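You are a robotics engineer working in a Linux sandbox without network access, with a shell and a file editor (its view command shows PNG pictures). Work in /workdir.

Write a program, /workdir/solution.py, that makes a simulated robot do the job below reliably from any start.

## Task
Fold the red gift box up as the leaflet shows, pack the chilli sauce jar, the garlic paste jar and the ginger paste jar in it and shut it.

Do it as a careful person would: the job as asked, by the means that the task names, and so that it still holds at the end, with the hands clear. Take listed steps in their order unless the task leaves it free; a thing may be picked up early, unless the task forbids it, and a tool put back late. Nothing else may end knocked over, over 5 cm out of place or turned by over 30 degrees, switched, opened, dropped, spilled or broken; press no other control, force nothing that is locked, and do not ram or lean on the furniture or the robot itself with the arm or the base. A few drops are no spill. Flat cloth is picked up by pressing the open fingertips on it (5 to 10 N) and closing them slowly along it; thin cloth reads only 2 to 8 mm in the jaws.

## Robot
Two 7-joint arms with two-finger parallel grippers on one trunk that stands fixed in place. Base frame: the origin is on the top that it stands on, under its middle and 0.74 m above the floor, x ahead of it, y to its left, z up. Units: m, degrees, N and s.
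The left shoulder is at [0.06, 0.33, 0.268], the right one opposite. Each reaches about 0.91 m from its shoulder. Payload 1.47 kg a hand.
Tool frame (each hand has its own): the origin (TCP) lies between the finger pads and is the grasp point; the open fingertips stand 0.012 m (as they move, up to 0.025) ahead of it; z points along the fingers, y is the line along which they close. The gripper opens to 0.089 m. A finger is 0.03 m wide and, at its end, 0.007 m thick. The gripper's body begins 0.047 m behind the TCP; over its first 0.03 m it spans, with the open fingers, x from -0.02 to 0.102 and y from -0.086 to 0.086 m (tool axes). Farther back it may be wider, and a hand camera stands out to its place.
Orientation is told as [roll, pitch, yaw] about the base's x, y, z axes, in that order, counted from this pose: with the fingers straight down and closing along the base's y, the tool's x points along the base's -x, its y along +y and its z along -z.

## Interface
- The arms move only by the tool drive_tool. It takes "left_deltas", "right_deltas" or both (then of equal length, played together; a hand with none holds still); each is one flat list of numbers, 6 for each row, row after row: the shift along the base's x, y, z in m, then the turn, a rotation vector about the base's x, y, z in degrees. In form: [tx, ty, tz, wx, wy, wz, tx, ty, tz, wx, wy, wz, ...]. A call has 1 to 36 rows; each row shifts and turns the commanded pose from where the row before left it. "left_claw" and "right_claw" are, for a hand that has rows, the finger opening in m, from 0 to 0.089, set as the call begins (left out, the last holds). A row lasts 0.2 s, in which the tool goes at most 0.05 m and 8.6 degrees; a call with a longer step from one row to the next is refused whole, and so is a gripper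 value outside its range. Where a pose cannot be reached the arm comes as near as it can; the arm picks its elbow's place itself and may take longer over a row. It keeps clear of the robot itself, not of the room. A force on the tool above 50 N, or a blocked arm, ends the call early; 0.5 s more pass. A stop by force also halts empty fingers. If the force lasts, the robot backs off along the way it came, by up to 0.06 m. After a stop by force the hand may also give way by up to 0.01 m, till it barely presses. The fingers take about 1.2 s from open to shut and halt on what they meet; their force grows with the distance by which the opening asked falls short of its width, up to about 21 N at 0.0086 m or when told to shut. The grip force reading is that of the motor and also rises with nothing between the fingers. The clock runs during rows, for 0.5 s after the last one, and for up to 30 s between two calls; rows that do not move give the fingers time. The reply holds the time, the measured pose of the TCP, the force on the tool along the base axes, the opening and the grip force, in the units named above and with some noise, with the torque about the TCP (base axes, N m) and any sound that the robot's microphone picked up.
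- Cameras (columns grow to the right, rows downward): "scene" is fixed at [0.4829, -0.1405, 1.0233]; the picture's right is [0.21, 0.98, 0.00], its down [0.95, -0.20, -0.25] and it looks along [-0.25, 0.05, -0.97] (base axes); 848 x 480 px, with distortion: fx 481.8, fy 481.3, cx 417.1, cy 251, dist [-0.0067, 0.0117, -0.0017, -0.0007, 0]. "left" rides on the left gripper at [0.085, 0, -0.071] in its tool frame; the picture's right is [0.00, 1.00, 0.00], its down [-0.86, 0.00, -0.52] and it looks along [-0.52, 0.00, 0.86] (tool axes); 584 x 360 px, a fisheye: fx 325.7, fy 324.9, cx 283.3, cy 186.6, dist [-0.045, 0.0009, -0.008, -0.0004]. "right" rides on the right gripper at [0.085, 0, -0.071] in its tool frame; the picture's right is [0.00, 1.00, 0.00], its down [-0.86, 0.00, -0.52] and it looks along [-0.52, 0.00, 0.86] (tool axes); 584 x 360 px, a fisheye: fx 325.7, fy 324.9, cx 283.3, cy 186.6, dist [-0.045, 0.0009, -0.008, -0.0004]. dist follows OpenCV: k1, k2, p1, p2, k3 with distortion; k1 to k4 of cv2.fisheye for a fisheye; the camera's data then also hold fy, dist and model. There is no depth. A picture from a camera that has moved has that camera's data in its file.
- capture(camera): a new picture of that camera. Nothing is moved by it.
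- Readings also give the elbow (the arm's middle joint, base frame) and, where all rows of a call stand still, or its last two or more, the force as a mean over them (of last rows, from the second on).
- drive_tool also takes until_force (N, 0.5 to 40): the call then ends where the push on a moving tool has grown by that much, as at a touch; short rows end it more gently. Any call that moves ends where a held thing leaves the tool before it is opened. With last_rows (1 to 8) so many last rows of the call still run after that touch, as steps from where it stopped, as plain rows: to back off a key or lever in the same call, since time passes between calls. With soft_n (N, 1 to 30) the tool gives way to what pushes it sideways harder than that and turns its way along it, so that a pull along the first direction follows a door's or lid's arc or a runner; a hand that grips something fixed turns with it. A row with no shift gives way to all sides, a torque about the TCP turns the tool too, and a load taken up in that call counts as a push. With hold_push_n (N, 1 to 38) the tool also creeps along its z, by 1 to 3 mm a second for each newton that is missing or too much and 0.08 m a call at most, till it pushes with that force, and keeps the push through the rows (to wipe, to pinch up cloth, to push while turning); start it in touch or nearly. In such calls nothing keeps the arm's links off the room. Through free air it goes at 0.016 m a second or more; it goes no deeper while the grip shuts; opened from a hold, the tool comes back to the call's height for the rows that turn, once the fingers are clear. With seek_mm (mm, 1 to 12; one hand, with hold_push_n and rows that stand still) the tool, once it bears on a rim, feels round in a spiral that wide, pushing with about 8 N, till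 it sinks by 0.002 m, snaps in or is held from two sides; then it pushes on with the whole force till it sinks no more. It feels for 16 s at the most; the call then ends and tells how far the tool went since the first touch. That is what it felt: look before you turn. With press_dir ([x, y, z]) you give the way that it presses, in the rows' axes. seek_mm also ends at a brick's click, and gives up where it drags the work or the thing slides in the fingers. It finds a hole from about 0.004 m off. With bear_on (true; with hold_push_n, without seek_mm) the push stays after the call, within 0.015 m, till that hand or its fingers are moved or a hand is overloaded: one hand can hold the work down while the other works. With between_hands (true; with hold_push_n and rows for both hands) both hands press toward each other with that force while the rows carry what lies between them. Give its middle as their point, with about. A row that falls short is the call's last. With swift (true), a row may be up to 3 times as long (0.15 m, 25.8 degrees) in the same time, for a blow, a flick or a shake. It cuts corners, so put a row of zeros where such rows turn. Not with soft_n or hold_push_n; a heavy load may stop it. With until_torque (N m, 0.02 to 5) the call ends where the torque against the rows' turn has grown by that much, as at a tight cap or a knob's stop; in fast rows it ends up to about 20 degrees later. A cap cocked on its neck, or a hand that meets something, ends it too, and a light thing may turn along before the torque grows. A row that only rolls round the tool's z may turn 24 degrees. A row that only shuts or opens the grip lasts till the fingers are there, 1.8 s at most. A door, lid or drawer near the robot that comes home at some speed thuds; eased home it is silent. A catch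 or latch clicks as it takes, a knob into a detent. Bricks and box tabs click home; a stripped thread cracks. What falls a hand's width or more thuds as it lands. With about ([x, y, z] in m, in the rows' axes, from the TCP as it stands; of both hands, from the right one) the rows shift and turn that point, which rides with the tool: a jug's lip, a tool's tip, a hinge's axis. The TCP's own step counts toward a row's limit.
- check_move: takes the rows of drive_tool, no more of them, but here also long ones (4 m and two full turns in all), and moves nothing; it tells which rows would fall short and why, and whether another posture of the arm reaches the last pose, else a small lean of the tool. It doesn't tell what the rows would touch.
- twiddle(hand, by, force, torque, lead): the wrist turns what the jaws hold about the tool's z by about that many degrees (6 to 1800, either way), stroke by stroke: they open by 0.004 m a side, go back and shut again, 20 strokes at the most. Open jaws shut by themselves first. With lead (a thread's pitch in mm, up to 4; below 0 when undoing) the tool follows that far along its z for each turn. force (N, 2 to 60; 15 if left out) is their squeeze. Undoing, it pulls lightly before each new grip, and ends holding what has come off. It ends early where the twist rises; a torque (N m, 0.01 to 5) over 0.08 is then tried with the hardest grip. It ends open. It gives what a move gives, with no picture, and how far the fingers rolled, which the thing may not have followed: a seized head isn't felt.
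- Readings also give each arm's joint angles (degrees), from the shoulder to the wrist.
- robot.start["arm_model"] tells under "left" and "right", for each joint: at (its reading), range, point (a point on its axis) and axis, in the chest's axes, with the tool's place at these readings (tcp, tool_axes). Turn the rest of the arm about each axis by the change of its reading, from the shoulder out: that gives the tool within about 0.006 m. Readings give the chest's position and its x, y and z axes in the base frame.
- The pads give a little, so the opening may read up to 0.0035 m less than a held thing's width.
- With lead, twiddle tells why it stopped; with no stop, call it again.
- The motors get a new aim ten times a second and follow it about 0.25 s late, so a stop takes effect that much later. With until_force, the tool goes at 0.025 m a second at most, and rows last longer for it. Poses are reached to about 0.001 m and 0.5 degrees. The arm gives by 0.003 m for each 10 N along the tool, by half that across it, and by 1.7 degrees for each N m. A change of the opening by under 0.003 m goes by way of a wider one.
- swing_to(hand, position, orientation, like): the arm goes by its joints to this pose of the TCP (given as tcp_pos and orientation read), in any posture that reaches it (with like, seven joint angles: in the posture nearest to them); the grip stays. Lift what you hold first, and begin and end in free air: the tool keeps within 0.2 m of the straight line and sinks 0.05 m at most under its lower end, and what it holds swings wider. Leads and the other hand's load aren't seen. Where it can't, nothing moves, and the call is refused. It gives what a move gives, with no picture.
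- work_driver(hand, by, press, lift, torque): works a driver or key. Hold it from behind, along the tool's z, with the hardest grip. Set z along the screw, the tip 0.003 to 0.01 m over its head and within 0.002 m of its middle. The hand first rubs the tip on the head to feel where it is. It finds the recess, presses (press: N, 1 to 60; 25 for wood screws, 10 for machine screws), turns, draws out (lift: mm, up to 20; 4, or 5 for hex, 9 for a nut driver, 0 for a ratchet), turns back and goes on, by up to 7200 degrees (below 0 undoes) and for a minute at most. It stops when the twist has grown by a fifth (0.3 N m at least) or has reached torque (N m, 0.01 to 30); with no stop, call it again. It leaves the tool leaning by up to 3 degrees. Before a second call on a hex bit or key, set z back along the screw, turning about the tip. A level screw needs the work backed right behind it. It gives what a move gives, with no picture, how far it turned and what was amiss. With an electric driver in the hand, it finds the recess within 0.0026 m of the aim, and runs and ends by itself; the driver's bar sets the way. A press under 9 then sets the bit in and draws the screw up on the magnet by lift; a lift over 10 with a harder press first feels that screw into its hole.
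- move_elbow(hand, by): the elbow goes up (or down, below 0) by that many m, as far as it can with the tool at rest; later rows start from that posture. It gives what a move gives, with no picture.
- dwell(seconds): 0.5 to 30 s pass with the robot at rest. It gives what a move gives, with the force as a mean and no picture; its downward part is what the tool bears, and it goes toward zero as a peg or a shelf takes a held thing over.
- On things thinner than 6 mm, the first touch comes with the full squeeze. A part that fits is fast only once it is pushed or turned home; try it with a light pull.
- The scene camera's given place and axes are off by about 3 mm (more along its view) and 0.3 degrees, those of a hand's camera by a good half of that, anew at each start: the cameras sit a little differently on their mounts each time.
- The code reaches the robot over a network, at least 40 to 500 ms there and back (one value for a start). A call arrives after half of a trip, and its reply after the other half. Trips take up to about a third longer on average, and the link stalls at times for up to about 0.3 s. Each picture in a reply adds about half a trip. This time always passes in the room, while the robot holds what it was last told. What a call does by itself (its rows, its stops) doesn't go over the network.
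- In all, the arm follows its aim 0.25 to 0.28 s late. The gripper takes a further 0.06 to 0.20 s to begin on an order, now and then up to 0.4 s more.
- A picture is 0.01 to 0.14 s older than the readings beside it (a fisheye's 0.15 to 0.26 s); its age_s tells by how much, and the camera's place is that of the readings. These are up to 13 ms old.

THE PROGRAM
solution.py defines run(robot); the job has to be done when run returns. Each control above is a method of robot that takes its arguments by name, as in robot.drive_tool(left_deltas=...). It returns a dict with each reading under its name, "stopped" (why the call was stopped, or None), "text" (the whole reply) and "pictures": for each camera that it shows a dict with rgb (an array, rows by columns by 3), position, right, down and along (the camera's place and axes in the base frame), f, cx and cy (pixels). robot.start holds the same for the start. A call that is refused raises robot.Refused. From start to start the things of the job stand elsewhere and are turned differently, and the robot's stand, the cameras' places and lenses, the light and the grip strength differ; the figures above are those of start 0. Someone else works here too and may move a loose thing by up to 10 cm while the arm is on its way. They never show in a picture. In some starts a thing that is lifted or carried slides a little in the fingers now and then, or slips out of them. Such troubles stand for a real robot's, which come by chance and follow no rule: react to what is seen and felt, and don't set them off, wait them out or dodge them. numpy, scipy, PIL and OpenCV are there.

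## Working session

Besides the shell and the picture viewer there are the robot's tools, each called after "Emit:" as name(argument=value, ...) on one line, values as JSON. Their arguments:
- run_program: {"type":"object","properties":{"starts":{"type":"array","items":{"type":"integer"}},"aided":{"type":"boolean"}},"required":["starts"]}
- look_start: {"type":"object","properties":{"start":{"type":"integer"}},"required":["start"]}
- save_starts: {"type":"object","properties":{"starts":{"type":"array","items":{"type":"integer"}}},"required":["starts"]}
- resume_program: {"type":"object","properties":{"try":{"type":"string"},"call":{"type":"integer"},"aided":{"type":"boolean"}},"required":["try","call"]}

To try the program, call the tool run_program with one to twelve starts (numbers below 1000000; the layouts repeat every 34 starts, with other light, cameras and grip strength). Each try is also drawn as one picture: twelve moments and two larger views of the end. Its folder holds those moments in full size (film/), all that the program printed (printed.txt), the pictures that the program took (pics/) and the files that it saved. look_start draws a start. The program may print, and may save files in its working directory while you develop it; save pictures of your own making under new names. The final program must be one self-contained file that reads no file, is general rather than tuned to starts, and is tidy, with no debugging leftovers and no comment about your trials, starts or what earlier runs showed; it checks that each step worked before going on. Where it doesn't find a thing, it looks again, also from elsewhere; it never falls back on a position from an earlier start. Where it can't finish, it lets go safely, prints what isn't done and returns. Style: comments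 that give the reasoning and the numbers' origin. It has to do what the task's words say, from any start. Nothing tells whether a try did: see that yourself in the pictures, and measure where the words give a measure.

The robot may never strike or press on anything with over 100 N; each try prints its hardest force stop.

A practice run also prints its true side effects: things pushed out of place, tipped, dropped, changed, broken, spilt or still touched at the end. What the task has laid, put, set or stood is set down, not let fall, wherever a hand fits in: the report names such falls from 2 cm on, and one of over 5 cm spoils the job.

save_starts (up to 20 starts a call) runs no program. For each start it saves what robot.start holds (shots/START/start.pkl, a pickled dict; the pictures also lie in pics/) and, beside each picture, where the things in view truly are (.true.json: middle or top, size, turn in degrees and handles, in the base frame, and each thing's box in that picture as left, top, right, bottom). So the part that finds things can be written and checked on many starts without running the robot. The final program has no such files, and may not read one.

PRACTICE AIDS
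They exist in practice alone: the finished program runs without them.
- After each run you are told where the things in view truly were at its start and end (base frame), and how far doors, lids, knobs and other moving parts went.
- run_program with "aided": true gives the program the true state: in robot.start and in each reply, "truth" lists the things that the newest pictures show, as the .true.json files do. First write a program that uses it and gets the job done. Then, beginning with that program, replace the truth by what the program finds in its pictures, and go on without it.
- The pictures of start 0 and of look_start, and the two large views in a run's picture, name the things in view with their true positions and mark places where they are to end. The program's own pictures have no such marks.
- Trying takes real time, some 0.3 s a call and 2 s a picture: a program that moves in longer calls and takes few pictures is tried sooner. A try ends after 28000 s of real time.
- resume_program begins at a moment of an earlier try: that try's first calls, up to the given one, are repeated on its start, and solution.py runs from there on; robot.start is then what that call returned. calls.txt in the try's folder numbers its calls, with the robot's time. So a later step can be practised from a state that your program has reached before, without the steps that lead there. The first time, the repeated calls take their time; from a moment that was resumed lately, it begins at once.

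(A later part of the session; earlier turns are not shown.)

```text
The box is folded, packed with the three jars and shut.

start 104: the program ran to its end; ended at 991 s after 503 calls; force stops 0; side effects: none; picture: runs/071_start104/film.png
truly, at the start (base frame, m): red gift box middle [0.247, -0.183, 0.002], turned 73.0 degrees; chilli sauce jar middle [0.064, 0.182, 0.02], turned -124.0 degrees; red gift box inside top [0.243, -0.182, 0.003], turned 73.0 degrees; garlic paste jar middle [0.176, 0.149, 0.02], turned 82.0 degrees; ginger paste jar middle [0.194, -0.553, 0.02], turned -81.0 degrees; red gift box right front ear middle [0.366, -0.094, 0.002], turned to -0.0 degrees (shut 90.0, open 0.0); red gift box left front ear middle [0.295, -0.324, 0.002], turned to -0.0 degrees (shut 90.0, open 0.0); red gift box right inner wall middle [0.307, 0.01, 0.002], turned to 0.0 degrees (shut 90.0, open 0.0); red gift box right wall top middle [0.296, -0.024, 0.002], turned to 0.0 degrees (shut 90.0, open 0.0); red gift box right outer wall middle [0.285, -0.058, 0.002], turned to -0.0 degrees (shut 90.0, open 0.0); red gift box left inner wall middle [0.187, -0.376, 0.002], turned to 0.0 degrees (shut 90.0, open 0.0); red gift box left wall top middle [0.197, -0.342, 0.002], turned to 0.0 degrees (shut 90.0, open 0.0); red gift box left outer wall middle [0.208, -0.308, 0.002], turned to -0.0 degrees (shut 90.0, open 0.0); red gift box front wall middle [0.331, -0.209, 0.002], turned to 0.0 degrees (shut 90.0, open 0.0); red gift box right back ear middle [0.199, -0.042, 0.002], turned to 0.0 degrees (shut 90.0, open 0.0); red gift box left back ear middle [0.127, -0.272, 0.002], turned to 0.0 degrees (shut 90.0, open 0.0)
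truly, at the end (base frame, m): red gift box right wall top middle [0.25, 0.098, 0.067], turned to 82.1 degrees (shut 90.0, open 0.0); red gift box left wall top middle [0.244, -0.092, 0.067], turned to 87.5 degrees (shut 90.0, open 0.0); red gift box right lid wing middle [0.249, 0.091, 0.04], turned to 88.0 degrees (shut 90.0, open 0.0); red gift box right outer wall middle [0.25, 0.101, 0.034], turned to 89.7 degrees (shut 90.0, open 0.0); red gift box right inner wall middle [0.25, 0.095, 0.035], turned to 98.2 degrees (shut 90.0, open 0.0); red gift box left lid wing middle [0.243, -0.085, 0.04], turned to 88.0 degrees (shut 90.0, open 0.0); red gift box left outer wall middle [0.244, -0.095, 0.034], turned to 89.6 degrees (shut 90.0, open 0.0); red gift box left inner wall middle [0.244, -0.089, 0.035], turned to 92.9 degrees (shut 90.0, open 0.0); red gift box lid middle [0.247, 0.003, 0.064], turned to 91.2 degrees (shut 90.0, open 0.0); red gift box front wall middle [0.305, 0.001, 0.034], turned to 87.0 degrees (shut 90.0, open 0.0); red gift box tuck flap middle [0.301, 0.001, 0.033], turned to 88.4 degrees (shut 90.0, open 0.0); red gift box back wall middle [0.191, 0.005, 0.034], turned to 91.2 degrees (shut 90.0, open 0.0)
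truly, parts that move: red gift box right front ear turns from 90 (shut) to 0 (open) degrees: -0 at the start, -22.1 to 169.1 on the way, 89.5 at the end; red gift box left front ear turns from 90 (shut) to 0 (open) degrees: -0 at the start, -22.1 to 170.6 on the way, 89.5 at the end; red gift box right inner wall turns from 90 (shut) to 0 (open) degrees: 0 at the start, 0 to 110 on the way, 98.2 at the end; red gift box right wall top turns from 90 (shut) to 0 (open) degrees: 0 at the start, -0.4 to 82.1 on the way, 82.1 at the end; red gift box right outer wall turns from 90 (shut) to 0 (open) degrees: -0 at the start, -0.2 to 90.4 on the way, 89.7 at the end; red gift box left inner wall turns from 90 (shut) to 0 (open) degrees: 0 at the start, -0.1 to 108.1 on the way, 92.9 at the end; red gift box left wall top turns from 90 (shut) to 0 (open) degrees: 0 at the start, -0.8 to 90.6 on the way, 87.5 at the end; red gift box left outer wall turns from 90 (shut) to 0 (open) degrees: -0 at the start, -0 to 90.4 on the way, 89.6 at the end
The box is folded, packed with the three jars and shut.

start 105: the program ran to its end; ended at 956 s after 557 calls; force stops 0; side effects: none; picture: runs/071_start105/film.png
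truly, at the start (base frame, m): red gift box middle [0.228, -0.085, 0.002], turned 73.0 degrees; chilli sauce jar middle [0.277, 0.185, 0.02], turned -13.0 degrees; red gift box inside top [0.225, -0.083, 0.003], turned 73.0 degrees; garlic paste jar middle [0.101, 0.232, 0.02], turned -92.0 degrees; ginger paste jar middle [0.226, -0.417, 0.02], turned -106.0 degrees; red gift box right front ear middle [0.347, 0.005, 0.002], turned to -0.0 degrees (shut 90.0, open 0.0); red gift box right wall top middle [0.276, 0.075, 0.002], turned to 0.0 degrees (shut 90.0, open 0.0); red gift box right inner wall middle [0.286, 0.109, 0.002], turned to 0.0 degrees (shut 90.0, open 0.0); red gift box right outer wall middle [0.266, 0.041, 0.002], turned to -0.0 degrees (shut 90.0, open 0.0); red gift box left front ear middle [0.278, -0.225, 0.002], turned to -0.0 degrees (shut 90.0, open 0.0); red gift box front wall middle [0.313, -0.11, 0.002], turned to 0.0 degrees (shut 90.0, open 0.0); red gift box right back ear middle [0.179, 0.055, 0.002], turned to 0.0 degrees (shut 90.0, open 0.0); red gift box left outer wall middle [0.191, -0.21, 0.002], turned to -0.0 degrees (shut 90.0, open 0.0); red gift box left wall top middle [0.181, -0.244, 0.002], turned to 0.0 degrees (shut 90.0, open 0.0); red gift box left inner wall middle [0.171, -0.278, 0.002], turned to 0.0 degrees (shut 90.0, open 0.0); red gift box back wall middle [0.143, -0.059, 0.002], turned to -0.0 degrees (shut 90.0, open 0.0)
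truly, at the end (base frame, m): red gift box right wall top middle [0.247, 0.097, 0.067], turned to 84.1 degrees (shut 90.0, open 0.0); red gift box left wall top middle [0.242, -0.093, 0.067], turned to 86.9 degrees (shut 90.0, open 0.0); red gift box right lid wing middle [0.246, 0.09, 0.041], turned to 88.0 degrees (shut 90.0, open 0.0); red gift box right outer wall middle [0.247, 0.101, 0.034], turned to 89.6 degrees (shut 90.0, open 0.0); red gift box right inner wall middle [0.247, 0.094, 0.035], turned to 96.3 degrees (shut 90.0, open 0.0); red gift box left lid wing middle [0.241, -0.086, 0.041], turned to 88.0 degrees (shut 90.0, open 0.0); red gift box left outer wall middle [0.241, -0.096, 0.034], turned to 89.6 degrees (shut 90.0, open 0.0); red gift box left inner wall middle [0.242, -0.09, 0.035], turned to 93.5 degrees (shut 90.0, open 0.0); red gift box front wall middle [0.302, 0.001, 0.034], turned to 87.0 degrees (shut 90.0, open 0.0); red gift box lid middle [0.244, 0.002, 0.065], turned to 90.6 degrees (shut 90.0, open 0.0); red gift box tuck flap middle [0.298, 0.001, 0.034], turned to 89.0 degrees (shut 90.0, open 0.0); red gift box back wall middle [0.188, 0.004, 0.034], turned to 91.2 degrees (shut 90.0, open 0.0)
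truly, parts that move: red gift box right front ear turns from 90 (shut) to 0 (open) degrees: -0 at the start, -40.6 to 170 on the way, 89.5 at the end; red gift box right wall top turns from 90 (shut) to 0 (open) degrees: 0 at the start, -0.5 to 84.1 on the way, 84.1 at the end; red gift box right inner wall turns from 90 (shut) to 0 (open) degrees: 0 at the start, 0 to 122.4 on the way, 96.3 at the end; red gift box right outer wall turns from 90 (shut) to 0 (open) degrees: -0 at the start, -0.1 to 90.4 on the way, 89.6 at the end; red gift box left front ear turns from 90 (shut) to 0 (open) degrees: -0 at the start, -40.6 to 169 on the way, 89.5 at the end; red gift box front wall turns from 90 (shut) to 0 (open) degrees: 0 at the start, -6.5 to 150.6 on the way, 87 at the end; red gift box right back ear turns from 90 (shut) to 0 (open) degrees: 0 at the start, -19.2 to 166.9 on the way, 89.5 at the end; red gift box left outer wall turns from 90 (shut) to 0 (open) degrees: -0 at the start, -0 to 90.4 on the way, 89.6 at the end
pack the jars: the jar is no longer where it was
The box is folded, packed with the three jars and shut.

start 106: the program ran to its end; ended at 1032 s after 547 calls; force stops 0; side effects: none; picture: runs/071_start106/film.png
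truly, at the start (base frame, m): red gift box middle [0.264, -0.021, 0.002], turned 99.0 degrees; chilli sauce jar middle [0.22, 0.286, 0.02], turned 22.0 degrees; red gift box inside top [0.26, -0.021, 0.003], turned 99.0 degrees; garlic paste jar middle [0.348, 0.202, 0.02], turned -31.0 degrees; ginger paste jar middle [0.108, -0.225, 0.02], turned 117.0 degrees; red gift box left front ear middle [0.368, -0.126, 0.002], turned to -0.0 degrees (shut 90.0, open 0.0); red gift box left wall top middle [0.289, -0.186, 0.002], turned to 0.0 degrees (shut 90.0, open 0.0); red gift box left outer wall middle [0.283, -0.15, 0.002], turned to -0.0 degrees (shut 90.0, open 0.0); red gift box left inner wall middle [0.294, -0.22, 0.002], turned to 0.0 degrees (shut 90.0, open 0.0); red gift box front wall middle [0.351, -0.007, 0.002], turned to 0.0 degrees (shut 90.0, open 0.0); red gift box right front ear middle [0.332, 0.111, 0.002], turned to -0.0 degrees (shut 90.0, open 0.0); red gift box right inner wall middle [0.233, 0.179, 0.002], turned to 0.0 degrees (shut 90.0, open 0.0); red gift box right wall top middle [0.239, 0.144, 0.002], turned to 0.0 degrees (shut 90.0, open 0.0); red gift box right outer wall middle [0.244, 0.109, 0.002], turned to -0.0 degrees (shut 90.0, open 0.0); red gift box left back ear middle [0.195, -0.152, 0.002], turned to 0.0 degrees (shut 90.0, open 0.0); red gift box back wall middle [0.176, -0.034, 0.002], turned to -0.0 degrees (shut 90.0, open 0.0)
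truly, at the end (base frame, m): red gift box middle [0.247, -0.001, 0.002], turned 88.0 degrees; red gift box right wall top middle [0.25, 0.094, 0.067], turned to 80.5 degrees (shut 90.0, open 0.0); red gift box left wall top middle [0.244, -0.096, 0.067], turned to 81.4 degrees (shut 90.0, open 0.0); red gift box left front ear middle [0.279, -0.098, 0.035], turned to 89.5 degrees (shut 90.0, open 0.0); red gift box right front ear middle [0.285, 0.092, 0.035], turned to 89.5 degrees (shut 90.0, open 0.0); red gift box right lid wing middle [0.248, 0.086, 0.041], turned to 88.1 degrees (shut 90.0, open 0.0); red gift box left lid wing middle [0.242, -0.089, 0.041], turned to 88.7 degrees (shut 90.0, open 0.0); red gift box right outer wall middle [0.25, 0.097, 0.034], turned to 89.7 degrees (shut 90.0, open 0.0); red gift box right inner wall middle [0.25, 0.09, 0.036], turned to 99.8 degrees (shut 90.0, open 0.0); red gift box left outer wall middle [0.243, -0.1, 0.034], turned to 89.6 degrees (shut 90.0, open 0.0); red gift box left inner wall middle [0.244, -0.093, 0.036], turned to 98.2 degrees (shut 90.0, open 0.0); red gift box front wall middle [0.307, -0.003, 0.034], turned to 83.4 degrees (shut 90.0, open 0.0); red gift box tuck flap middle [0.301, -0.003, 0.034], turned to 87.9 degrees (shut 90.0, open 0.0); red gift box lid middle [0.246, -0.001, 0.065], turned to 91.4 degrees (shut 90.0, open 0.0); red gift box back wall middle [0.191, 0.001, 0.034], turned to 90.5 degrees (shut 90.0, open 0.0)
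truly, parts that move: red gift box left front ear turns from 90 (shut) to 0 (open) degrees: -0 at the start, -27.9 to 171.4 on the way, 89.5 at the end; red gift box left wall top turns from 90 (shut) to 0 (open) degrees: 0 at the start, -0.6 to 90.6 on the way, 81.4 at the end; red gift box left outer wall turns from 90 (shut) to 0 (open) degrees: -0 at the start, -0 to 90.5 on the way, 89.6 at the end; red gift box left inner wall turns from 90 (shut) to 0 (open) degrees: 0 at the start, -0.5 to 109.6 on the way, 98.2 at the end; red gift box front wall turns from 90 (shut) to 0 (open) degrees: 0 at the start, -5.4 to 146.7 on the way, 83.4 at the end; red gift box right front ear turns from 90 (shut) to 0 (open) degrees: -0 at the start, -27.9 to 170.9 on the way, 89.5 at the end; red gift box right inner wall turns from 90 (shut) to 0 (open) degrees: 0 at the start, 0 to 110.1 on the way, 99.8 at the end; red gift box right wall top turns from 90 (shut) to 0 (open) degrees: 0 at the start, -0.6 to 81.4 on the way, 80.5 at the end
pack the jars: the jar is no longer where it was
The box is folded, packed with the three jars and shut.

start 107: the program ran to its end; ended at 945 s after 533 calls; force stops 0; side effects: none; picture: runs/071_start107/film.png
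truly, at the start (base frame, m): red gift box middle [0.212, 0.105, 0.002], turned 91.0 degrees; chilli sauce jar middle [0.28, 0.383, 0.02], turned 51.0 degrees; red gift box inside top [0.208, 0.105, 0.003], turned 91.0 degrees; garlic paste jar middle [0.35, 0.283, 0.02], turned -99.0 degrees; ginger paste jar middle [0.252, -0.32, 0.02], turned 69.0 degrees; red gift box left front ear middle [0.301, -0.014, 0.002], turned to -0.0 degrees (shut 90.0, open 0.0); red gift box front wall middle [0.3, 0.106, 0.002], turned to 0.0 degrees (shut 90.0, open 0.0); red gift box right front ear middle [0.297, 0.226, 0.002], turned to -0.0 degrees (shut 90.0, open 0.0); red gift box right inner wall middle [0.208, 0.307, 0.002], turned to 0.0 degrees (shut 90.0, open 0.0); red gift box left outer wall middle [0.214, -0.026, 0.002], turned to -0.0 degrees (shut 90.0, open 0.0); red gift box left wall top middle [0.215, -0.062, 0.002], turned to 0.0 degrees (shut 90.0, open 0.0); red gift box right wall top middle [0.209, 0.272, 0.002], turned to 0.0 degrees (shut 90.0, open 0.0); red gift box left inner wall middle [0.215, -0.097, 0.002], turned to 0.0 degrees (shut 90.0, open 0.0); red gift box right outer wall middle [0.209, 0.236, 0.002], turned to -0.0 degrees (shut 90.0, open 0.0)
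truly, at the end (base frame, m): red gift box left wall top middle [0.246, -0.096, 0.067], turned to 84.1 degrees (shut 90.0, open 0.0); red gift box right wall top middle [0.248, 0.095, 0.067], turned to 84.4 degrees (shut 90.0, open 0.0); red gift box left front ear middle [0.281, -0.096, 0.035], turned to 89.5 degrees (shut 90.0, open 0.0); red gift box right front ear middle [0.283, 0.094, 0.035], turned to 89.5 degrees (shut 90.0, open 0.0); red gift box left lid wing middle [0.245, -0.088, 0.04], turned to 88.0 degrees (shut 90.0, open 0.0); red gift box right lid wing middle [0.247, 0.087, 0.04], turned to 88.0 degrees (shut 90.0, open 0.0); red gift box left outer wall middle [0.246, -0.099, 0.034], turned to 89.6 degrees (shut 90.0, open 0.0); red gift box right outer wall middle [0.248, 0.098, 0.034], turned to 89.6 degrees (shut 90.0, open 0.0); red gift box left inner wall middle [0.246, -0.092, 0.035], turned to 96.2 degrees (shut 90.0, open 0.0); red gift box right inner wall middle [0.248, 0.092, 0.035], turned to 95.9 degrees (shut 90.0, open 0.0); red gift box front wall middle [0.307, -0.001, 0.034], turned to 83.8 degrees (shut 90.0, open 0.0); red gift box lid middle [0.247, 0.0, 0.064], turned to 91.0 degrees (shut 90.0, open 0.0); red gift box tuck flap middle [0.301, -0.001, 0.033], turned to 88.4 degrees (shut 90.0, open 0.0)
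truly, parts that move: red gift box left front ear turns from 90 (shut) to 0 (open) degrees: -0 at the start, -27.9 to 171.3 on the way, 89.5 at the end; red gift box front wall turns from 90 (shut) to 0 (open) degrees: 0 at the start, -4 to 146.8 on the way, 83.8 at the end; red gift box right front ear turns from 90 (shut) to 0 (open) degrees: -0 at the start, -27.9 to 171 on the way, 89.5 at the end; red gift box right inner wall turns from 90 (shut) to 0 (open) degrees: 0 at the start, 0 to 110.3 on the way, 95.9 at the end; red gift box left outer wall turns from 90 (shut) to 0 (open) degrees: -0 at the start, -0 to 90.4 on the way, 89.6 at the end; red gift box left wall top turns from 90 (shut) to 0 (open) degrees: 0 at the start, 0 to 91.3 on the way, 84.1 at the end; red gift box right wall top turns from 90 (shut) to 0 (open) degrees: 0 at the start, -0.5 to 84.4 on the way, 84.4 at the end; red gift box left inner wall turns from 90 (shut) to 0 (open) degrees: 0 at the start, 0 to 109.9 on the way, 96.2 at the end
pack the jars: the jar is no longer where it was
The box is folded, packed with the three jars and shut.

start 108: the program ran to its end; ended at 1164 s after 612 calls; force stops 3, the hardest at 54 N; side effects: none; picture: runs/071_start108/film.png
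truly, at the start (base frame, m): red gift box middle [0.284, -0.133, 0.002], turned 108.0 degrees; chilli sauce jar middle [0.285, 0.204, 0.02], turned 124.0 degrees; red gift box inside top [0.28, -0.134, 0.003], turned 108.0 degrees; garlic paste jar middle [0.127, 0.213, 0.02], turned 170.0 degrees; ginger paste jar middle [0.308, -0.416, 0.02], turned -93.0 degrees; red gift box left inner wall middle [0.345, -0.325, 0.002], turned to 0.0 degrees (shut 90.0, open 0.0); red gift box right front ear middle [0.331, 0.008, 0.002], turned to -0.0 degrees (shut 90.0, open 0.0); red gift box left wall top middle [0.335, -0.292, 0.002], turned to 0.0 degrees (shut 90.0, open 0.0); red gift box left front ear middle [0.404, -0.221, 0.002], turned to -0.0 degrees (shut 90.0, open 0.0); red gift box left outer wall middle [0.324, -0.258, 0.002], turned to -0.0 degrees (shut 90.0, open 0.0); red gift box front wall middle [0.369, -0.106, 0.002], turned to 0.0 degrees (shut 90.0, open 0.0); red gift box right wall top middle [0.234, 0.026, 0.002], turned to 0.0 degrees (shut 90.0, open 0.0); red gift box right inner wall middle [0.223, 0.06, 0.002], turned to 0.0 degrees (shut 90.0, open 0.0); red gift box right outer wall middle [0.245, -0.008, 0.002], turned to -0.0 degrees (shut 90.0, open 0.0); red gift box left back ear middle [0.237, -0.274, 0.002], turned to 0.0 degrees (shut 90.0, open 0.0); red gift box right back ear middle [0.164, -0.045, 0.002], turned to 0.0 degrees (shut 90.0, open 0.0)
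truly, at the end (base frame, m): red gift box middle [0.251, 0.023, 0.002], turned 103.0 degrees; chilli sauce jar middle [0.272, 0.488, 0.02], turned -177.0 degrees; red gift box inside top [0.247, 0.022, 0.003], turned 103.0 degrees; garlic paste jar middle [0.269, 0.345, 0.02], turned -151.0 degrees; ginger paste jar middle [0.308, -0.416, 0.02], turned -93.0 degrees; red gift box left inner wall middle [0.279, -0.096, 0.074], turned to 34.2 degrees (shut 90.0, open 0.0); red gift box left lid wing middle [0.22, -0.098, 0.122], turned to 0.9 degrees (shut 90.0, open 0.0); red gift box left wall top middle [0.284, -0.119, 0.048], turned to 60.0 degrees (shut 90.0, open 0.0); red gift box tuck flap middle [0.193, 0.009, 0.205], turned to -0.0 degrees (shut 90.0, open 0.0); red gift box right wall top middle [0.229, 0.116, 0.067], turned to 78.7 degrees (shut 90.0, open 0.0); red gift box left front ear middle [0.304, -0.062, 0.033], turned to 90.4 degrees (shut 90.0, open 0.0); red gift box right lid wing middle [0.168, 0.118, 0.122], turned to 0.2 degrees (shut 90.0, open 0.0); red gift box left outer wall middle [0.279, -0.096, 0.023], turned to 41.9 degrees (shut 90.0, open 0.0); red gift box front wall middle [0.307, 0.036, 0.034], turned to 88.3 degrees (shut 90.0, open 0.0); red gift box right inner wall middle [0.23, 0.112, 0.036], turned to 100.5 degrees (shut 90.0, open 0.0); red gift box left back ear middle [0.242, -0.079, 0.033], turned to 84.9 degrees (shut 90.0, open 0.0)
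truly, parts that move: red gift box left inner wall turns from 90 (shut) to 0 (open) degrees: 0 at the start, 0 to 109.6 on the way, 34.2 at the end; red gift box right front ear turns from 90 (shut) to 0 (open) degrees: -0 at the start, -26.9 to 169.8 on the way, 89.5 at the end; red gift box left wall top turns from 90 (shut) to 0 (open) degrees: 0 at the start, 0 to 96.2 on the way, 60 at the end; red gift box left front ear turns from 90 (shut) to 0 (open) degrees: -0 at the start, -26.9 to 172 on the way, 90.4 at the end; red gift box left outer wall turns from 90 (shut) to 0 (open) degrees: -0 at the start, -0 to 90.4 on the way, 41.9 at the end; red gift box front wall turns from 90 (shut) to 0 (open) degrees: 0 at the start, -4.4 to 146.4 on the way, 88.3 at the end; red gift box right wall top turns from 90 (shut) to 0 (open) degrees: 0 at the start, -0.4 to 87.7 on the way, 78.7 at the end; red gift box right inner wall turns from 90 (shut) to 0 (open) degrees: 0 at the start, 0 to 109.3 on the way, 100.5 at the end
clear the table: the jar is no longer where it was
roll a side wall in: stopped in row 8 (right hand): the force on the tool passed its limit at 52 N (the readings are from after the stop); the commanded pose is now the measured one
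roll a side wall in: stopped in row 6 (right hand): the force on the tool passed its limit at 53 N (the readings are from after the stop); the commanded pose is now the measured one
roll a side wall in: stopped in row 4 (right hand): the force on the tool passed its limit at 54 N (the readings are from after the stop); the commanded pose is now the measured one
Stopped: it did not work in several tries. Not done: roll a side wall in; pack the jars; crease the tuck flap; shut the lid.

start 116: the program ran to its end; ended at 953 s after 540 calls; force stops 1, the hardest at 50 N; side effects: none; picture: runs/071_start116/film.png
truly, at the start (base frame, m): red gift box middle [0.233, 0.119, 0.002], turned 97.0 degrees; chilli sauce jar middle [0.304, 0.372, 0.02], turned -8.0 degrees; red gift box inside top [0.229, 0.118, 0.003], turned 97.0 degrees; garlic paste jar middle [-0.013, 0.45, 0.02], turned 78.0 degrees; ginger paste jar middle [0.009, -0.091, 0.02], turned -55.0 degrees; red gift box left front ear middle [0.334, 0.011, 0.002], turned to -0.0 degrees (shut 90.0, open 0.0); red gift box front wall middle [0.321, 0.13, 0.002], turned to 0.0 degrees (shut 90.0, open 0.0); red gift box left outer wall middle [0.249, -0.011, 0.002], turned to -0.0 degrees (shut 90.0, open 0.0); red gift box left wall top middle [0.253, -0.047, 0.002], turned to 0.0 degrees (shut 90.0, open 0.0); red gift box left inner wall middle [0.258, -0.082, 0.002], turned to 0.0 degrees (shut 90.0, open 0.0); red gift box right inner wall middle [0.208, 0.319, 0.002], turned to 0.0 degrees (shut 90.0, open 0.0); red gift box right front ear middle [0.305, 0.249, 0.002], turned to -0.0 degrees (shut 90.0, open 0.0); red gift box right wall top middle [0.212, 0.284,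 0.002], turned to 0.0 degrees (shut 90.0, open 0.0); red gift box left back ear middle [0.161, -0.011, 0.002], turned to 0.0 degrees (shut 90.0, open 0.0)
truly, at the end (base frame, m): red gift box right wall top middle [0.249, 0.096, 0.067], turned to 78.9 degrees (shut 90.0, open 0.0); red gift box left wall top middle [0.243, -0.094, 0.067], turned to 81.5 degrees (shut 90.0, open 0.0); red gift box right front ear middle [0.284, 0.095, 0.035], turned to 89.5 degrees (shut 90.0, open 0.0); red gift box left front ear middle [0.278, -0.095, 0.035], turned to 89.5 degrees (shut 90.0, open 0.0); red gift box right lid wing middle [0.248, 0.089, 0.04], turned to 88.0 degrees (shut 90.0, open 0.0); red gift box right outer wall middle [0.249, 0.1, 0.034], turned to 89.7 degrees (shut 90.0, open 0.0); red gift box right inner wall middle [0.249, 0.093, 0.036], turned to 101.4 degrees (shut 90.0, open 0.0); red gift box left lid wing middle [0.242, -0.086, 0.04], turned to 88.8 degrees (shut 90.0, open 0.0); red gift box left outer wall middle [0.242, -0.097, 0.034], turned to 89.6 degrees (shut 90.0, open 0.0); red gift box left inner wall middle [0.243, -0.09, 0.036], turned to 98.1 degrees (shut 90.0, open 0.0); red gift box front wall middle [0.306, -0.001, 0.034], turned to 83.3 degrees (shut 90.0, open 0.0); red gift box lid middle [0.245, 0.001, 0.064], turned to 91.2 degrees (shut 90.0, open 0.0); red gift box tuck flap middle [0.3, -0.001, 0.033], turned to 88.3 degrees (shut 90.0, open 0.0)
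truly, parts that move: red gift box left front ear turns from 90 (shut) to 0 (open) degrees: -0 at the start, -22.5 to 169.5 on the way, 89.5 at the end; red gift box front wall turns from 90 (shut) to 0 (open) degrees: 0 at the start, -5.4 to 144.8 on the way, 83.3 at the end; red gift box left outer wall turns from 90 (shut) to 0 (open) degrees: -0 at the start, -0 to 90.4 on the way, 89.6 at the end; red gift box left wall top turns from 90 (shut) to 0 (open) degrees: 0 at the start, 0 to 90.3 on the way, 81.5 at the end; red gift box left inner wall turns from 90 (shut) to 0 (open) degrees: 0 at the start, 0 to 109.5 on the way, 98.1 at the end; red gift box right inner wall turns from 90 (shut) to 0 (open) degrees: 0 at the start, 0 to 116.4 on the way, 101.4 at the end; red gift box right front ear turns from 90 (shut) to 0 (open) degrees: -0 at the start, -22.5 to 169.8 on the way, 89.5 at the end; red gift box right wall top turns from 90 (shut) to 0 (open) degrees: 0 at the start, -0.4 to 81.2 on the way, 78.9 at the end
raise the back wall: stopped in row 3 (left hand): the force on the tool passed its limit at 50 N (the readings are from after the stop); the commanded pose is now the measured one
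The box is folded, packed with the three jars and shut.

start 121: the program ran to its end; ended at 535 s after 266 calls; force stops 0; side effects: none; picture: runs/071_start121/film.png
truly, at the start (base frame, m): red gift box middle [0.191, 0.081, 0.002], turned 96.0 degrees; chilli sauce jar middle [-0.005, 0.228, 0.021], turned 168.0 degrees; red gift box inside top [0.187, 0.08, 0.003], turned 96.0 degrees; garlic paste jar middle [0.187, 0.428, 0.02], turned 148.0 degrees; ginger paste jar middle [0.064, -0.205, 0.02], turned -26.0 degrees; red gift box left front ear middle [0.29, -0.03, 0.002], turned to 0.0 degrees (shut 90.0, open 0.0); red gift box front wall middle [0.279, 0.089, 0.002], turned to -0.0 degrees (shut 90.0, open 0.0); red gift box right front ear middle [0.266, 0.209, 0.002], turned to -0.0 degrees (shut 90.0, open 0.0); red gift box left outer wall middle [0.204, -0.05, 0.002], turned to 0.0 degrees (shut 90.0, open 0.0); red gift box left wall top middle [0.207, -0.085, 0.002], turned to -0.0 degrees (shut 90.0, open 0.0); red gift box left inner wall middle [0.211, -0.121, 0.002], turned to -0.0 degrees (shut 90.0, open 0.0); red gift box right inner wall middle [0.171, 0.282, 0.002], turned to -0.0 degrees (shut 90.0, open 0.0); red gift box right wall top middle [0.174, 0.247, 0.002], turned to -0.0 degrees (shut 90.0, open 0.0); red gift box right outer wall middle [0.178, 0.211, 0.002], turned to 0.0 degrees (shut 90.0, open 0.0)
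truly, at the end (base frame, m): red gift box middle [0.191, 0.081, 0.002], turned 96.0 degrees; chilli sauce jar middle [-0.005, 0.228, 0.021], turned 168.0 degrees; red gift box inside top [0.187, 0.08, 0.003], turned 96.0 degrees; garlic paste jar middle [0.273, 0.345, 0.02], turned 103.0 degrees; ginger paste jar middle [0.269, -0.345, 0.02], turned -101.0 degrees; red gift box front wall middle [0.279, 0.089, 0.002], turned to -0.0 degrees (shut 90.0, open 0.0); red gift box right front ear middle [0.266, 0.209, 0.002], turned to -0.0 degrees (shut 90.0, open 0.0); red gift box left front ear middle [0.29, -0.03, 0.002], turned to 0.0 degrees (shut 90.0, open 0.0); red gift box left inner wall middle [0.211, -0.121, 0.002], turned to -0.0 degrees (shut 90.0, open 0.0); red gift box left wall top middle [0.207, -0.085, 0.002], turned to -0.0 degrees (shut 90.0, open 0.0); red gift box left outer wall middle [0.204, -0.05, 0.002], turned to 0.0 degrees (shut 90.0, open 0.0); red gift box right outer wall middle [0.178, 0.211, 0.002], turned to 0.0 degrees (shut 90.0, open 0.0); red gift box right wall top middle [0.174, 0.247, 0.002], turned to -0.0 degrees (shut 90.0, open 0.0); red gift box right inner wall middle [0.171, 0.282, 0.002], turned to -0.0 degrees (shut 90.0, open 0.0); red gift box left back ear middle [0.116, -0.048, 0.002], turned to 0.0 degrees (shut 90.0, open 0.0); red gift box back wall middle [0.102, 0.072, 0.002], turned to -0.0 degrees (shut 90.0, open 0.0)
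truly, parts that move: red gift box left front ear turns from 90 (shut) to 0 (open) degrees: 0 at the start, 0 to 0 on the way, 0 at the end; red gift box front wall turns from 90 (shut) to 0 (open) degrees: -0 at the start, -0 to -0 on the way, -0 at the end; red gift box right front ear turns from 90 (shut) to 0 (open) degrees: -0 at the start, -0 to -0 on the way, -0 at the end; red gift box left outer wall turns from 90 (shut) to 0 (open) degrees: 0 at the start, 0 to 0 on the way, 0 at the end; red gift box left wall top turns from 90 (shut) to 0 (open) degrees: -0 at the start, -0 to -0 on the way, -0 at the end; red gift box left inner wall turns from 90 (shut) to 0 (open) degrees: -0 at the start, -0 to -0 on the way, -0 at the end; red gift box right inner wall turns from 90 (shut) to 0 (open) degrees: -0 at the start, -0 to -0 on the way, -0 at the end; red gift box right wall top turns from 90 (shut) to 0 (open) degrees: -0 at the start, -0 to -0 on the way, -0 at the end
clear the table: a hand fell 45 mm short
clear the table: a hand fell 436 mm short
clear the table: a hand fell 46 mm short
clear the table: a hand fell 47 mm short
clear the table: a hand fell 47 mm short
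clear the table: a hand fell 47 mm short
Stopped: it did not work in several tries. Not done: clear the table; lay the blank straight; raise the front wall; raise the back wall; crease the back wall; crease the front wall; fold the ears in; fold the ears in; roll a side wall in; roll a side wall in; pack the jars; crease the tuck flap; shut the lid.
```

```bash
cd /workdir && cp solution.py w/final_071.py
sed -n 285,440p src/e_folding.py
```

```text
        else:
            arms.go(hand, start.shifted(75 * UP), jaws=0)
            arms.go(hand, start, step=15)
        arms.go(hand, *[self.ear_pose(end, angle) for angle in np.linspace(0, 173, 14)], step=12, hold=2)
        arms.go(hand, *[self.ear_pose(end, angle) for angle in between(173, 80, 6)], step=12)
        arms.go(hand, arms.aim[hand].shifted(box.way((-45, 0, 70))))

    def set_back_wall_upright(self, hand):
        """Under 84 degrees the back ear's top corner stands proud and jams the ridge over it."""
        box, arms, axes = self.box, self.arms, self.box.lean(-4, 0)

        def behind_wing(angle, u):
            return box.put(on_wall(1, angle, u, 141), axes, NEAR_EDGE)

        arms.go(hand, box.put((-190, 0, 170), axes), behind_wing(65, -190), behind_wing(65, -125), jaws=0)
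        arms.go(hand, behind_wing(80, -125), behind_wing(98, -125), step=10, hold=2)
        arms.go(hand, behind_wing(76, -125), step=10)
        arms.go(hand, behind_wing(72, -190), box.put((-230, 0, 150), axes))
        box.folds["back"] = 84

    # --- side walls ------------------------------------------------------------------------------

    def hold_side_wall(self, hand, v, z):
        """Pinch the finished side wall at +u, three layers of card; leaning forward, off the lid."""
        def grip(above):
            return self.box.put((95, v - above / 2, z + above), self.box.lean(0, -35))

        self.take_hold(hand, [grip(120), grip(92 - z)], grip(0), "side wall", 9, jaws=32)

    def let_go_of_wall(self, hand):
        self.arms.go(hand, jaws=min(89, self.arms.width(hand) + 24), hold=4)
        self.arms.go(hand, self.arms.aim[hand].drawn_back(85))

    def fold_side(self, side):
        """Raise the side flap, roll it in over the ears and push its tabs into the floor's slots."""
        box, arms = self.box, self.arms
        worker, helper = box.face(side)
        other_side_done = -side in self.latched
        if other_side_done:
            self.hold_side_wall(helper, v=2, z=28)
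        else:
            def grip(above):
                return box.put((68, -57.5 - 0.03 * above, 48 + above), box.lean(0, -2, camera=0), TCP)

            self.take_hold(helper, [box.put((100, -90, 130), box.lean(0, -5, camera=-70)), grip(55)],
                           grip(0), "front wall", 3)
        self.slide_box(helper, *side_place(side))
        self.look()
        self.raise_side_flap(worker, helper, 100 if other_side_done else SIDE_END)
        both_tabs = arms.clicks + 2
        try:
            self.roll_in(worker, lambda: arms.clicks >= both_tabs)
        finally:
            if arms.clicks >= both_tabs:
                self.latched.add(side)
                box.folds.update({box.near("outer"): 90, box.near("ridge"): 81, box.near("inner"): 99})
        self.let_go_of_wall(worker)
        arms.go(worker, box.put((-190, -70, 170), box.lean(0, -5)))
        if other_side_done:
            self.slide_box(helper, *PACKING_PLACE)
        self.let_go_of_wall(helper)

    def raise_side_flap(self, worker, helper, pivot):
        """The helper tips the box about u = pivot till the flap's end is 36 up; a finger goes under it."""
        box, arms = self.box, self.arms
        inner_face = vec(0, 6.5 * self.inner_finger(), TIP[2])

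        def finger(place, lean):
            return box.put(place, box.lean(-lean, -5), inner_face)

        def under_flap(angle, reach, lean):
            return finger((-SIDE_HINGE - reach * cos(angle) - HALF_CARD * sin(angle), -3,
                           HALF_CARD + reach * sin(angle) - HALF_CARD * cos(angle)), lean)

        level = arms.aim[helper]
        tipping = np.cross(box.way((-1, 0, 0)), UP) * np.degrees(36 / (pivot + SIDE_END))
        arms.move({worker: [finger((-262, -3, 120), 28), finger((-255, -3, 40), 28)],
                   helper: [level, level.turned(tipping, box.point((pivot, 0, 0)))]}, jaws={worker: 0})
        arms.go(worker, finger((-248, -3, 10), 28), finger((-226, -3, 10), 28), step=12)
        arms.move({worker: [under_flap(13, 126, 28)], helper: [level.shifted(-UP)]}, step=8)
        arms.go(worker, *[under_flap(*where) for where in (
            (25, 124, 28), (40, 122, 28), (55, 120, 26), (67, 117, 22), (79, 114, 16), (91, 112, 10))],
            step=12, hold=2)

    def inner_finger(self):
        """The sign of the tool's y axis at the worker's finger that is nearer the box."""
        return np.sign(self.box.lean(0, 0)[:, 1] @ self.box.way((1, 0, 0)))

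    def roll_in(self, hand, clicked):
        """Fold the inner wall over and down, till both tabs have clicked home."""
        box, arms = self.box, self.arms
        edge = vec(14.5, 0, 24)

        def pushing_over(angle, reach, out, forward):
            """Jaws open by 50, the outside of the inner finger on the inner wall."""
            place = (-SIDE_HINGE + reach * sin(angle) - HALF_CARD * cos(angle), 10,
                     WALL + HALF_CARD + reach * cos(angle) + HALF_CARD * sin(angle))
            return box.put(place, box.lean(-out, -forward), vec(14.5, 31.5 * self.inner_finger(), 22.8))

        def astride(u, z):
            # Leaning 25 forward, the palm will meet the ridge over the middle of the wall.
            return box.put((u, 10, z), box.lean(0, -25), edge)

        arms.go(hand, pushing_over(15, 44, 15, 8), jaws=50, hold=4)
        arms.go(hand, *[pushing_over(*where) for where in (
            (30, 44, 15, 12), (45, 44, 12, 16), (60, 44, 8, 20), (75, 46, 4, 25))], step=8)
        # The inner finger follows the inner wall's arc. The outer one leaves a gap till it is past the
        # top of the outer wall, and then holds that upright.
        for angle, reach, gap in ((0, 42, 7), (30, 43, 7), (48, 46, 2), (63, 51, 0)):
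            width = gap + 8.2 + reach * cos(angle) + HALF_CARD * sin(angle)
            z = 68.5 - reach * sin(angle) + HALF_CARD * cos(angle)
            arms.go(hand, astride(-100.7 - gap + width / 2, z), jaws=width, step=5, hold=2)
        # The hand rises as the jaws shut: that lets the tabs ride over the floor to their slots.
        for u, z, width in ((-90, 27, 17), (-94, 33, 8), (-95, 36, 0)):
            arms.go(hand, astride(u, z), jaws=width, step=1, hold=2)
            if arms.width(hand) < 13:
                break
        # The palm presses the ridge flat. A light squeeze keeps the tabs over their slots, but its
        # friction takes up to 15 N of the push; once they are in the mouths, loose jaws do better.
        arms.go(hand, astride(-95, 12), jaws=11.5, step=4, hold=2)
        for width, push in ((7.7, 33), (11.5, 20), (7, 37), (11.5, 24), (8.3, 37), (11.5, 28)):
            arms.go(hand, jaws=width, hold=4)
            for z in (7, 3, 0.5, -2, -4, -6, -8):
                if not clicked() and arms.force(hand)[2] < push:
                    arms.go(hand, astride(-95, z), step=3, hold=2)
            arms.go(hand, astride(-95, box.place_of(arms.pose(hand), edge)[2] + 1.5), step=2, hold=2)
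            if clicked():
                return

    # --- lid -------------------------------------------------------------------------------------

    def crease_tuck_flap(self):
        """Grip the flap and turn it to 112. It stays at 60, with spring enough to hold the lid shut."""
        box, arms = self.box, self.arms
        worker, helper = box.face(1)

        def grip(lid, flap, above=0):
            along = vec(0, -sin(flap), cos(flap))
            return box.put(on_lid(lid, -40, LID, back_wall=85) + along * (16 + above),
                           tool_axes(box.way(along), box.way((-1, 0, 0))))

        self.hold_side_wall(helper, v=25, z=54)  # behind and above the jars
        self.slide_box(helper, *PACKING_PLACE)
        arms.go(worker, box.put((-170, -20, 270), box.lean(0, -5, camera=-135)), grip(-5, -5, 65), jaws=64)
        if not arms.go(worker, grip(-5, -5), step=15, touch=6):
            raise Trouble("a finger landed on the tuck flap")
        arms.pinch(worker, 1, 7, "tuck flap")
        arms.go(worker, *[grip(*angles) for angles in between((-5, -5), (-20, 95), 8)], step=12, hold=2)
        arms.go(worker, *[grip(*angles) for angles in between((-20, 95), (5, 65), 3)], step=12)
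        box.folds["flap"] = 60
        arms.go(worker, jaws=35, hold=3)
        arms.go(worker, grip(5, 65, 70), box.put((-150, -40, 220), box.lean(0, -15, camera=-130)))
        self.let_go_of_wall(helper)

    def wing_grips(self, wing, lid, jaws_at=None, above=0.0, lean=30.0, back_wall=84.0):
        """Both hands' poses on their wings; they come down along the lid, leaning clear of the flap."""
```

View /workdir/runs/071_start108/film.png

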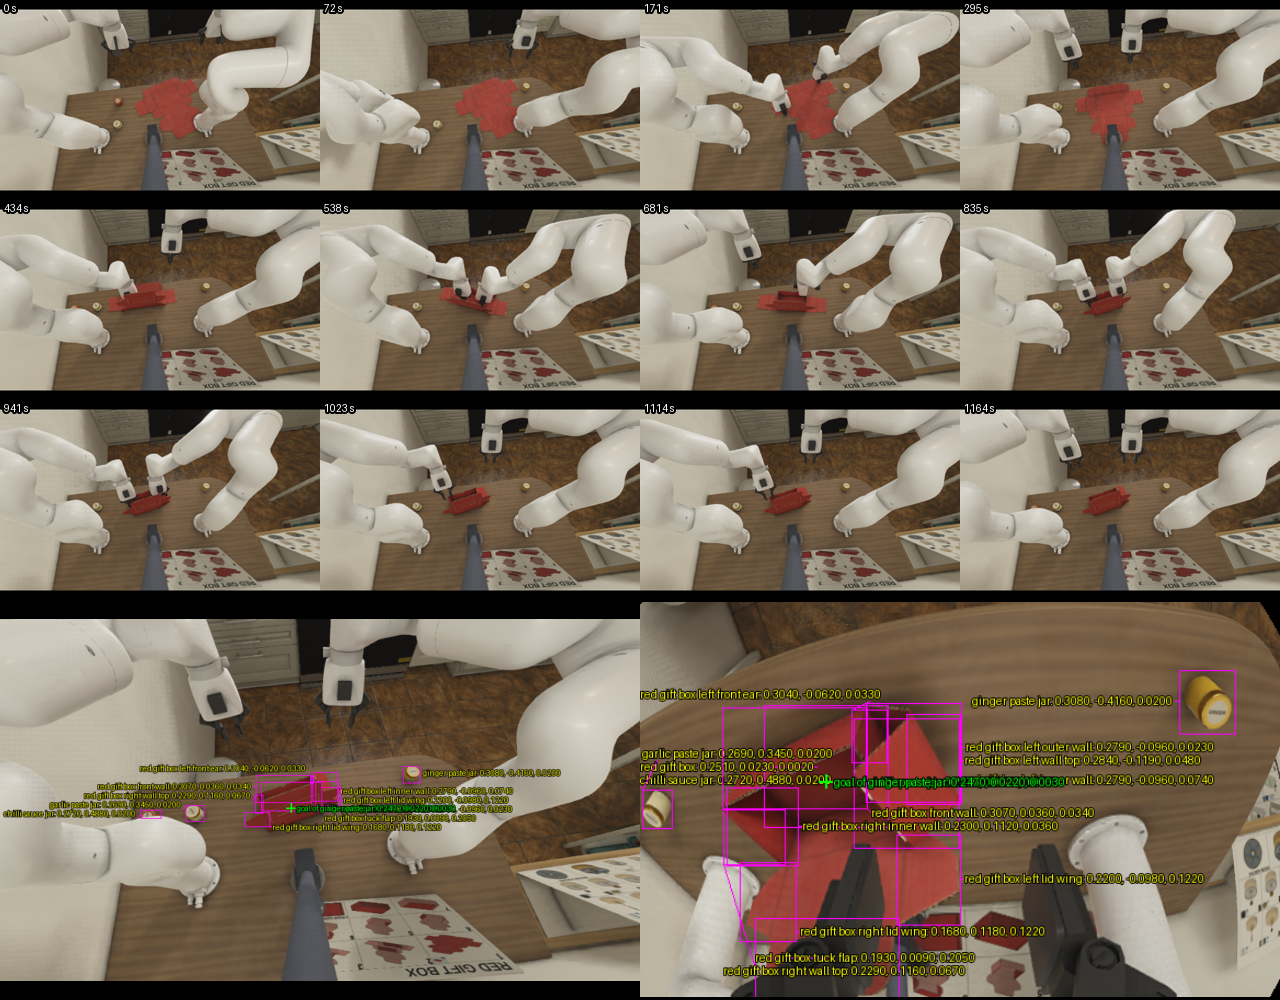

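```bash
cd /workdir && awk '$2>=640 && $2<=900' runs/071_start108/calls.txt | awk '{printf "%s:%s:%s ", $1,$2,substr($4,1,4)}'; echo; head -3 runs/071_start108/calls.txt; ls runs/071_start108/pics | wc -l; ls runs/071_start108/pics | tail -5; awk '$2>=100 && $2<=190' runs/071_start121/calls.txt | awk '{printf "%s:%s:%s ", $1,$2,substr($4,1,5)}'
```

```text
357:640.1:driv 358:641.6:driv 359:645.0:driv 360:648.0:driv 361:650.1:driv 362:653.4:driv 363:655.3:driv 364:658.0:driv 365:659.5:driv 366:659.8:capt 367:660.3:capt 368:660.8:capt 369:667.1:driv 370:667.4:capt 371:668.0:capt 372:668.4:capt 373:672.3:driv 374:675.4:driv 375:679.4:driv 376:679.8:capt 377:680.2:capt 378:680.8:capt 379:684.2:driv 380:686.1:driv 381:687.6:driv 382:692.5:driv 383:694.6:driv 384:697.0:driv 385:698.9:driv 386:701.1:driv 387:702.9:driv 388:704.8:driv 389:707.9:driv 390:710.9:driv 391:713.4:driv 392:715.5:driv 393:717.1:driv 394:718.8:driv 395:721.1:driv 396:723.6:driv 397:725.0:driv 398:726.9:driv 399:729.1:driv 400:730.6:driv 401:734.6:driv 402:736.4:swin 403:736.7:capt 404:737.3:capt 405:737.8:capt 406:740.9:driv 407:741.2:capt 408:741.7:capt 409:742.3:capt 410:746.3:driv 411:749.2:driv 412:751.5:driv 413:751.8:capt 414:752.4:capt 415:752.8:capt 416:756.3:driv 417:758.1:driv 418:759.6:driv 419:764.5:driv 420:766.5:driv 421:769.0:driv 422:770.8:driv 423:773.1:driv 424:774.9:driv 425:776.6:driv 426:778.1:driv 427:781.5:driv 428:785.3:driv 429:787.7:driv 430:789.8:driv 431:791.5:driv 432:793.1:driv 433:794.6:driv 434:796.1:driv 435:797.5:driv 436:800.3:driv 437:802.2:driv 438:803.8:driv 439:805.5:driv 440:806.9:driv 441:809.4:driv 442:811.4:driv 443:813.1:driv 444:814.8:driv 445:816.3:driv 446:817.7:driv 447:819.2:driv 448:820.6:driv 449:823.7:driv 450:825.5:driv 451:827.2:driv 452:829.0:driv 453:830.4:driv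 454:832.9:driv 455:834.9:driv 456:836.6:driv 457:838.3:driv 458:839.9:driv 459:841.4:driv 460:842.8:driv 461:844.2:driv 462:847.3:driv 463:849.1:driv 464:850.8:driv 465:852.4:driv 466:853.9:driv 467:855.3:driv 468:856.8:driv 469:859.7:driv 470:862.1:driv 471:863.7:driv 472:865.8:driv 473:867.6:driv 474:870.1:driv 475:871.6:driv 476:874.1:driv 477:875.5:driv 478:875.9:capt 479:876.4:capt 480:876.9:capt 481:880.5:driv 482:880.8:capt 483:881.3:capt 484:881.8:capt 485:886.5:driv 486:889.3:driv 487:891.1:driv 488:891.5:capt 489:892.0:capt 490:892.5:capt 491:895.8:driv 492:897.7:driv 493:899.2:driv 
1 4.0 s swing_to
2 8.0 s swing_to
3 10.5 s drive_tool
244
655_left.png
656_right.json
656_right.png
657_scene.json
657_scene.png
50:105.1:drive 51:107.2:drive 52:107.5:captu 53:110.3:drive 54:113.5:drive 55:117.8:drive 56:119.0:drive 57:120.9:drive 58:122.8:drive 59:124.7:drive 60:127.9:drive 61:131.0:drive 62:131.2:captu 63:131.6:captu 64:131.9:captu 65:135.7:swing 66:137.0:swing 67:137.3:check 68:137.6:check 69:137.8:check 70:144.3:drive 71:146.4:drive 72:146.6:captu 73:147.7:drive 74:148.9:move_ 75:150.1:drive 76:151.2:move_ 77:152.1:drive 78:153.3:move_ 79:154.9:drive 80:160.2:drive 81:162.5:drive 82:164.5:swing 83:164.8:captu 84:165.1:captu 85:165.5:captu 86:169.5:drive 87:169.8:captu 88:170.1:captu 89:170.4:captu 90:177.1:drive 91:180.2:swing 92:182.3:swing 93:182.6:check 94:182.8:check 
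```

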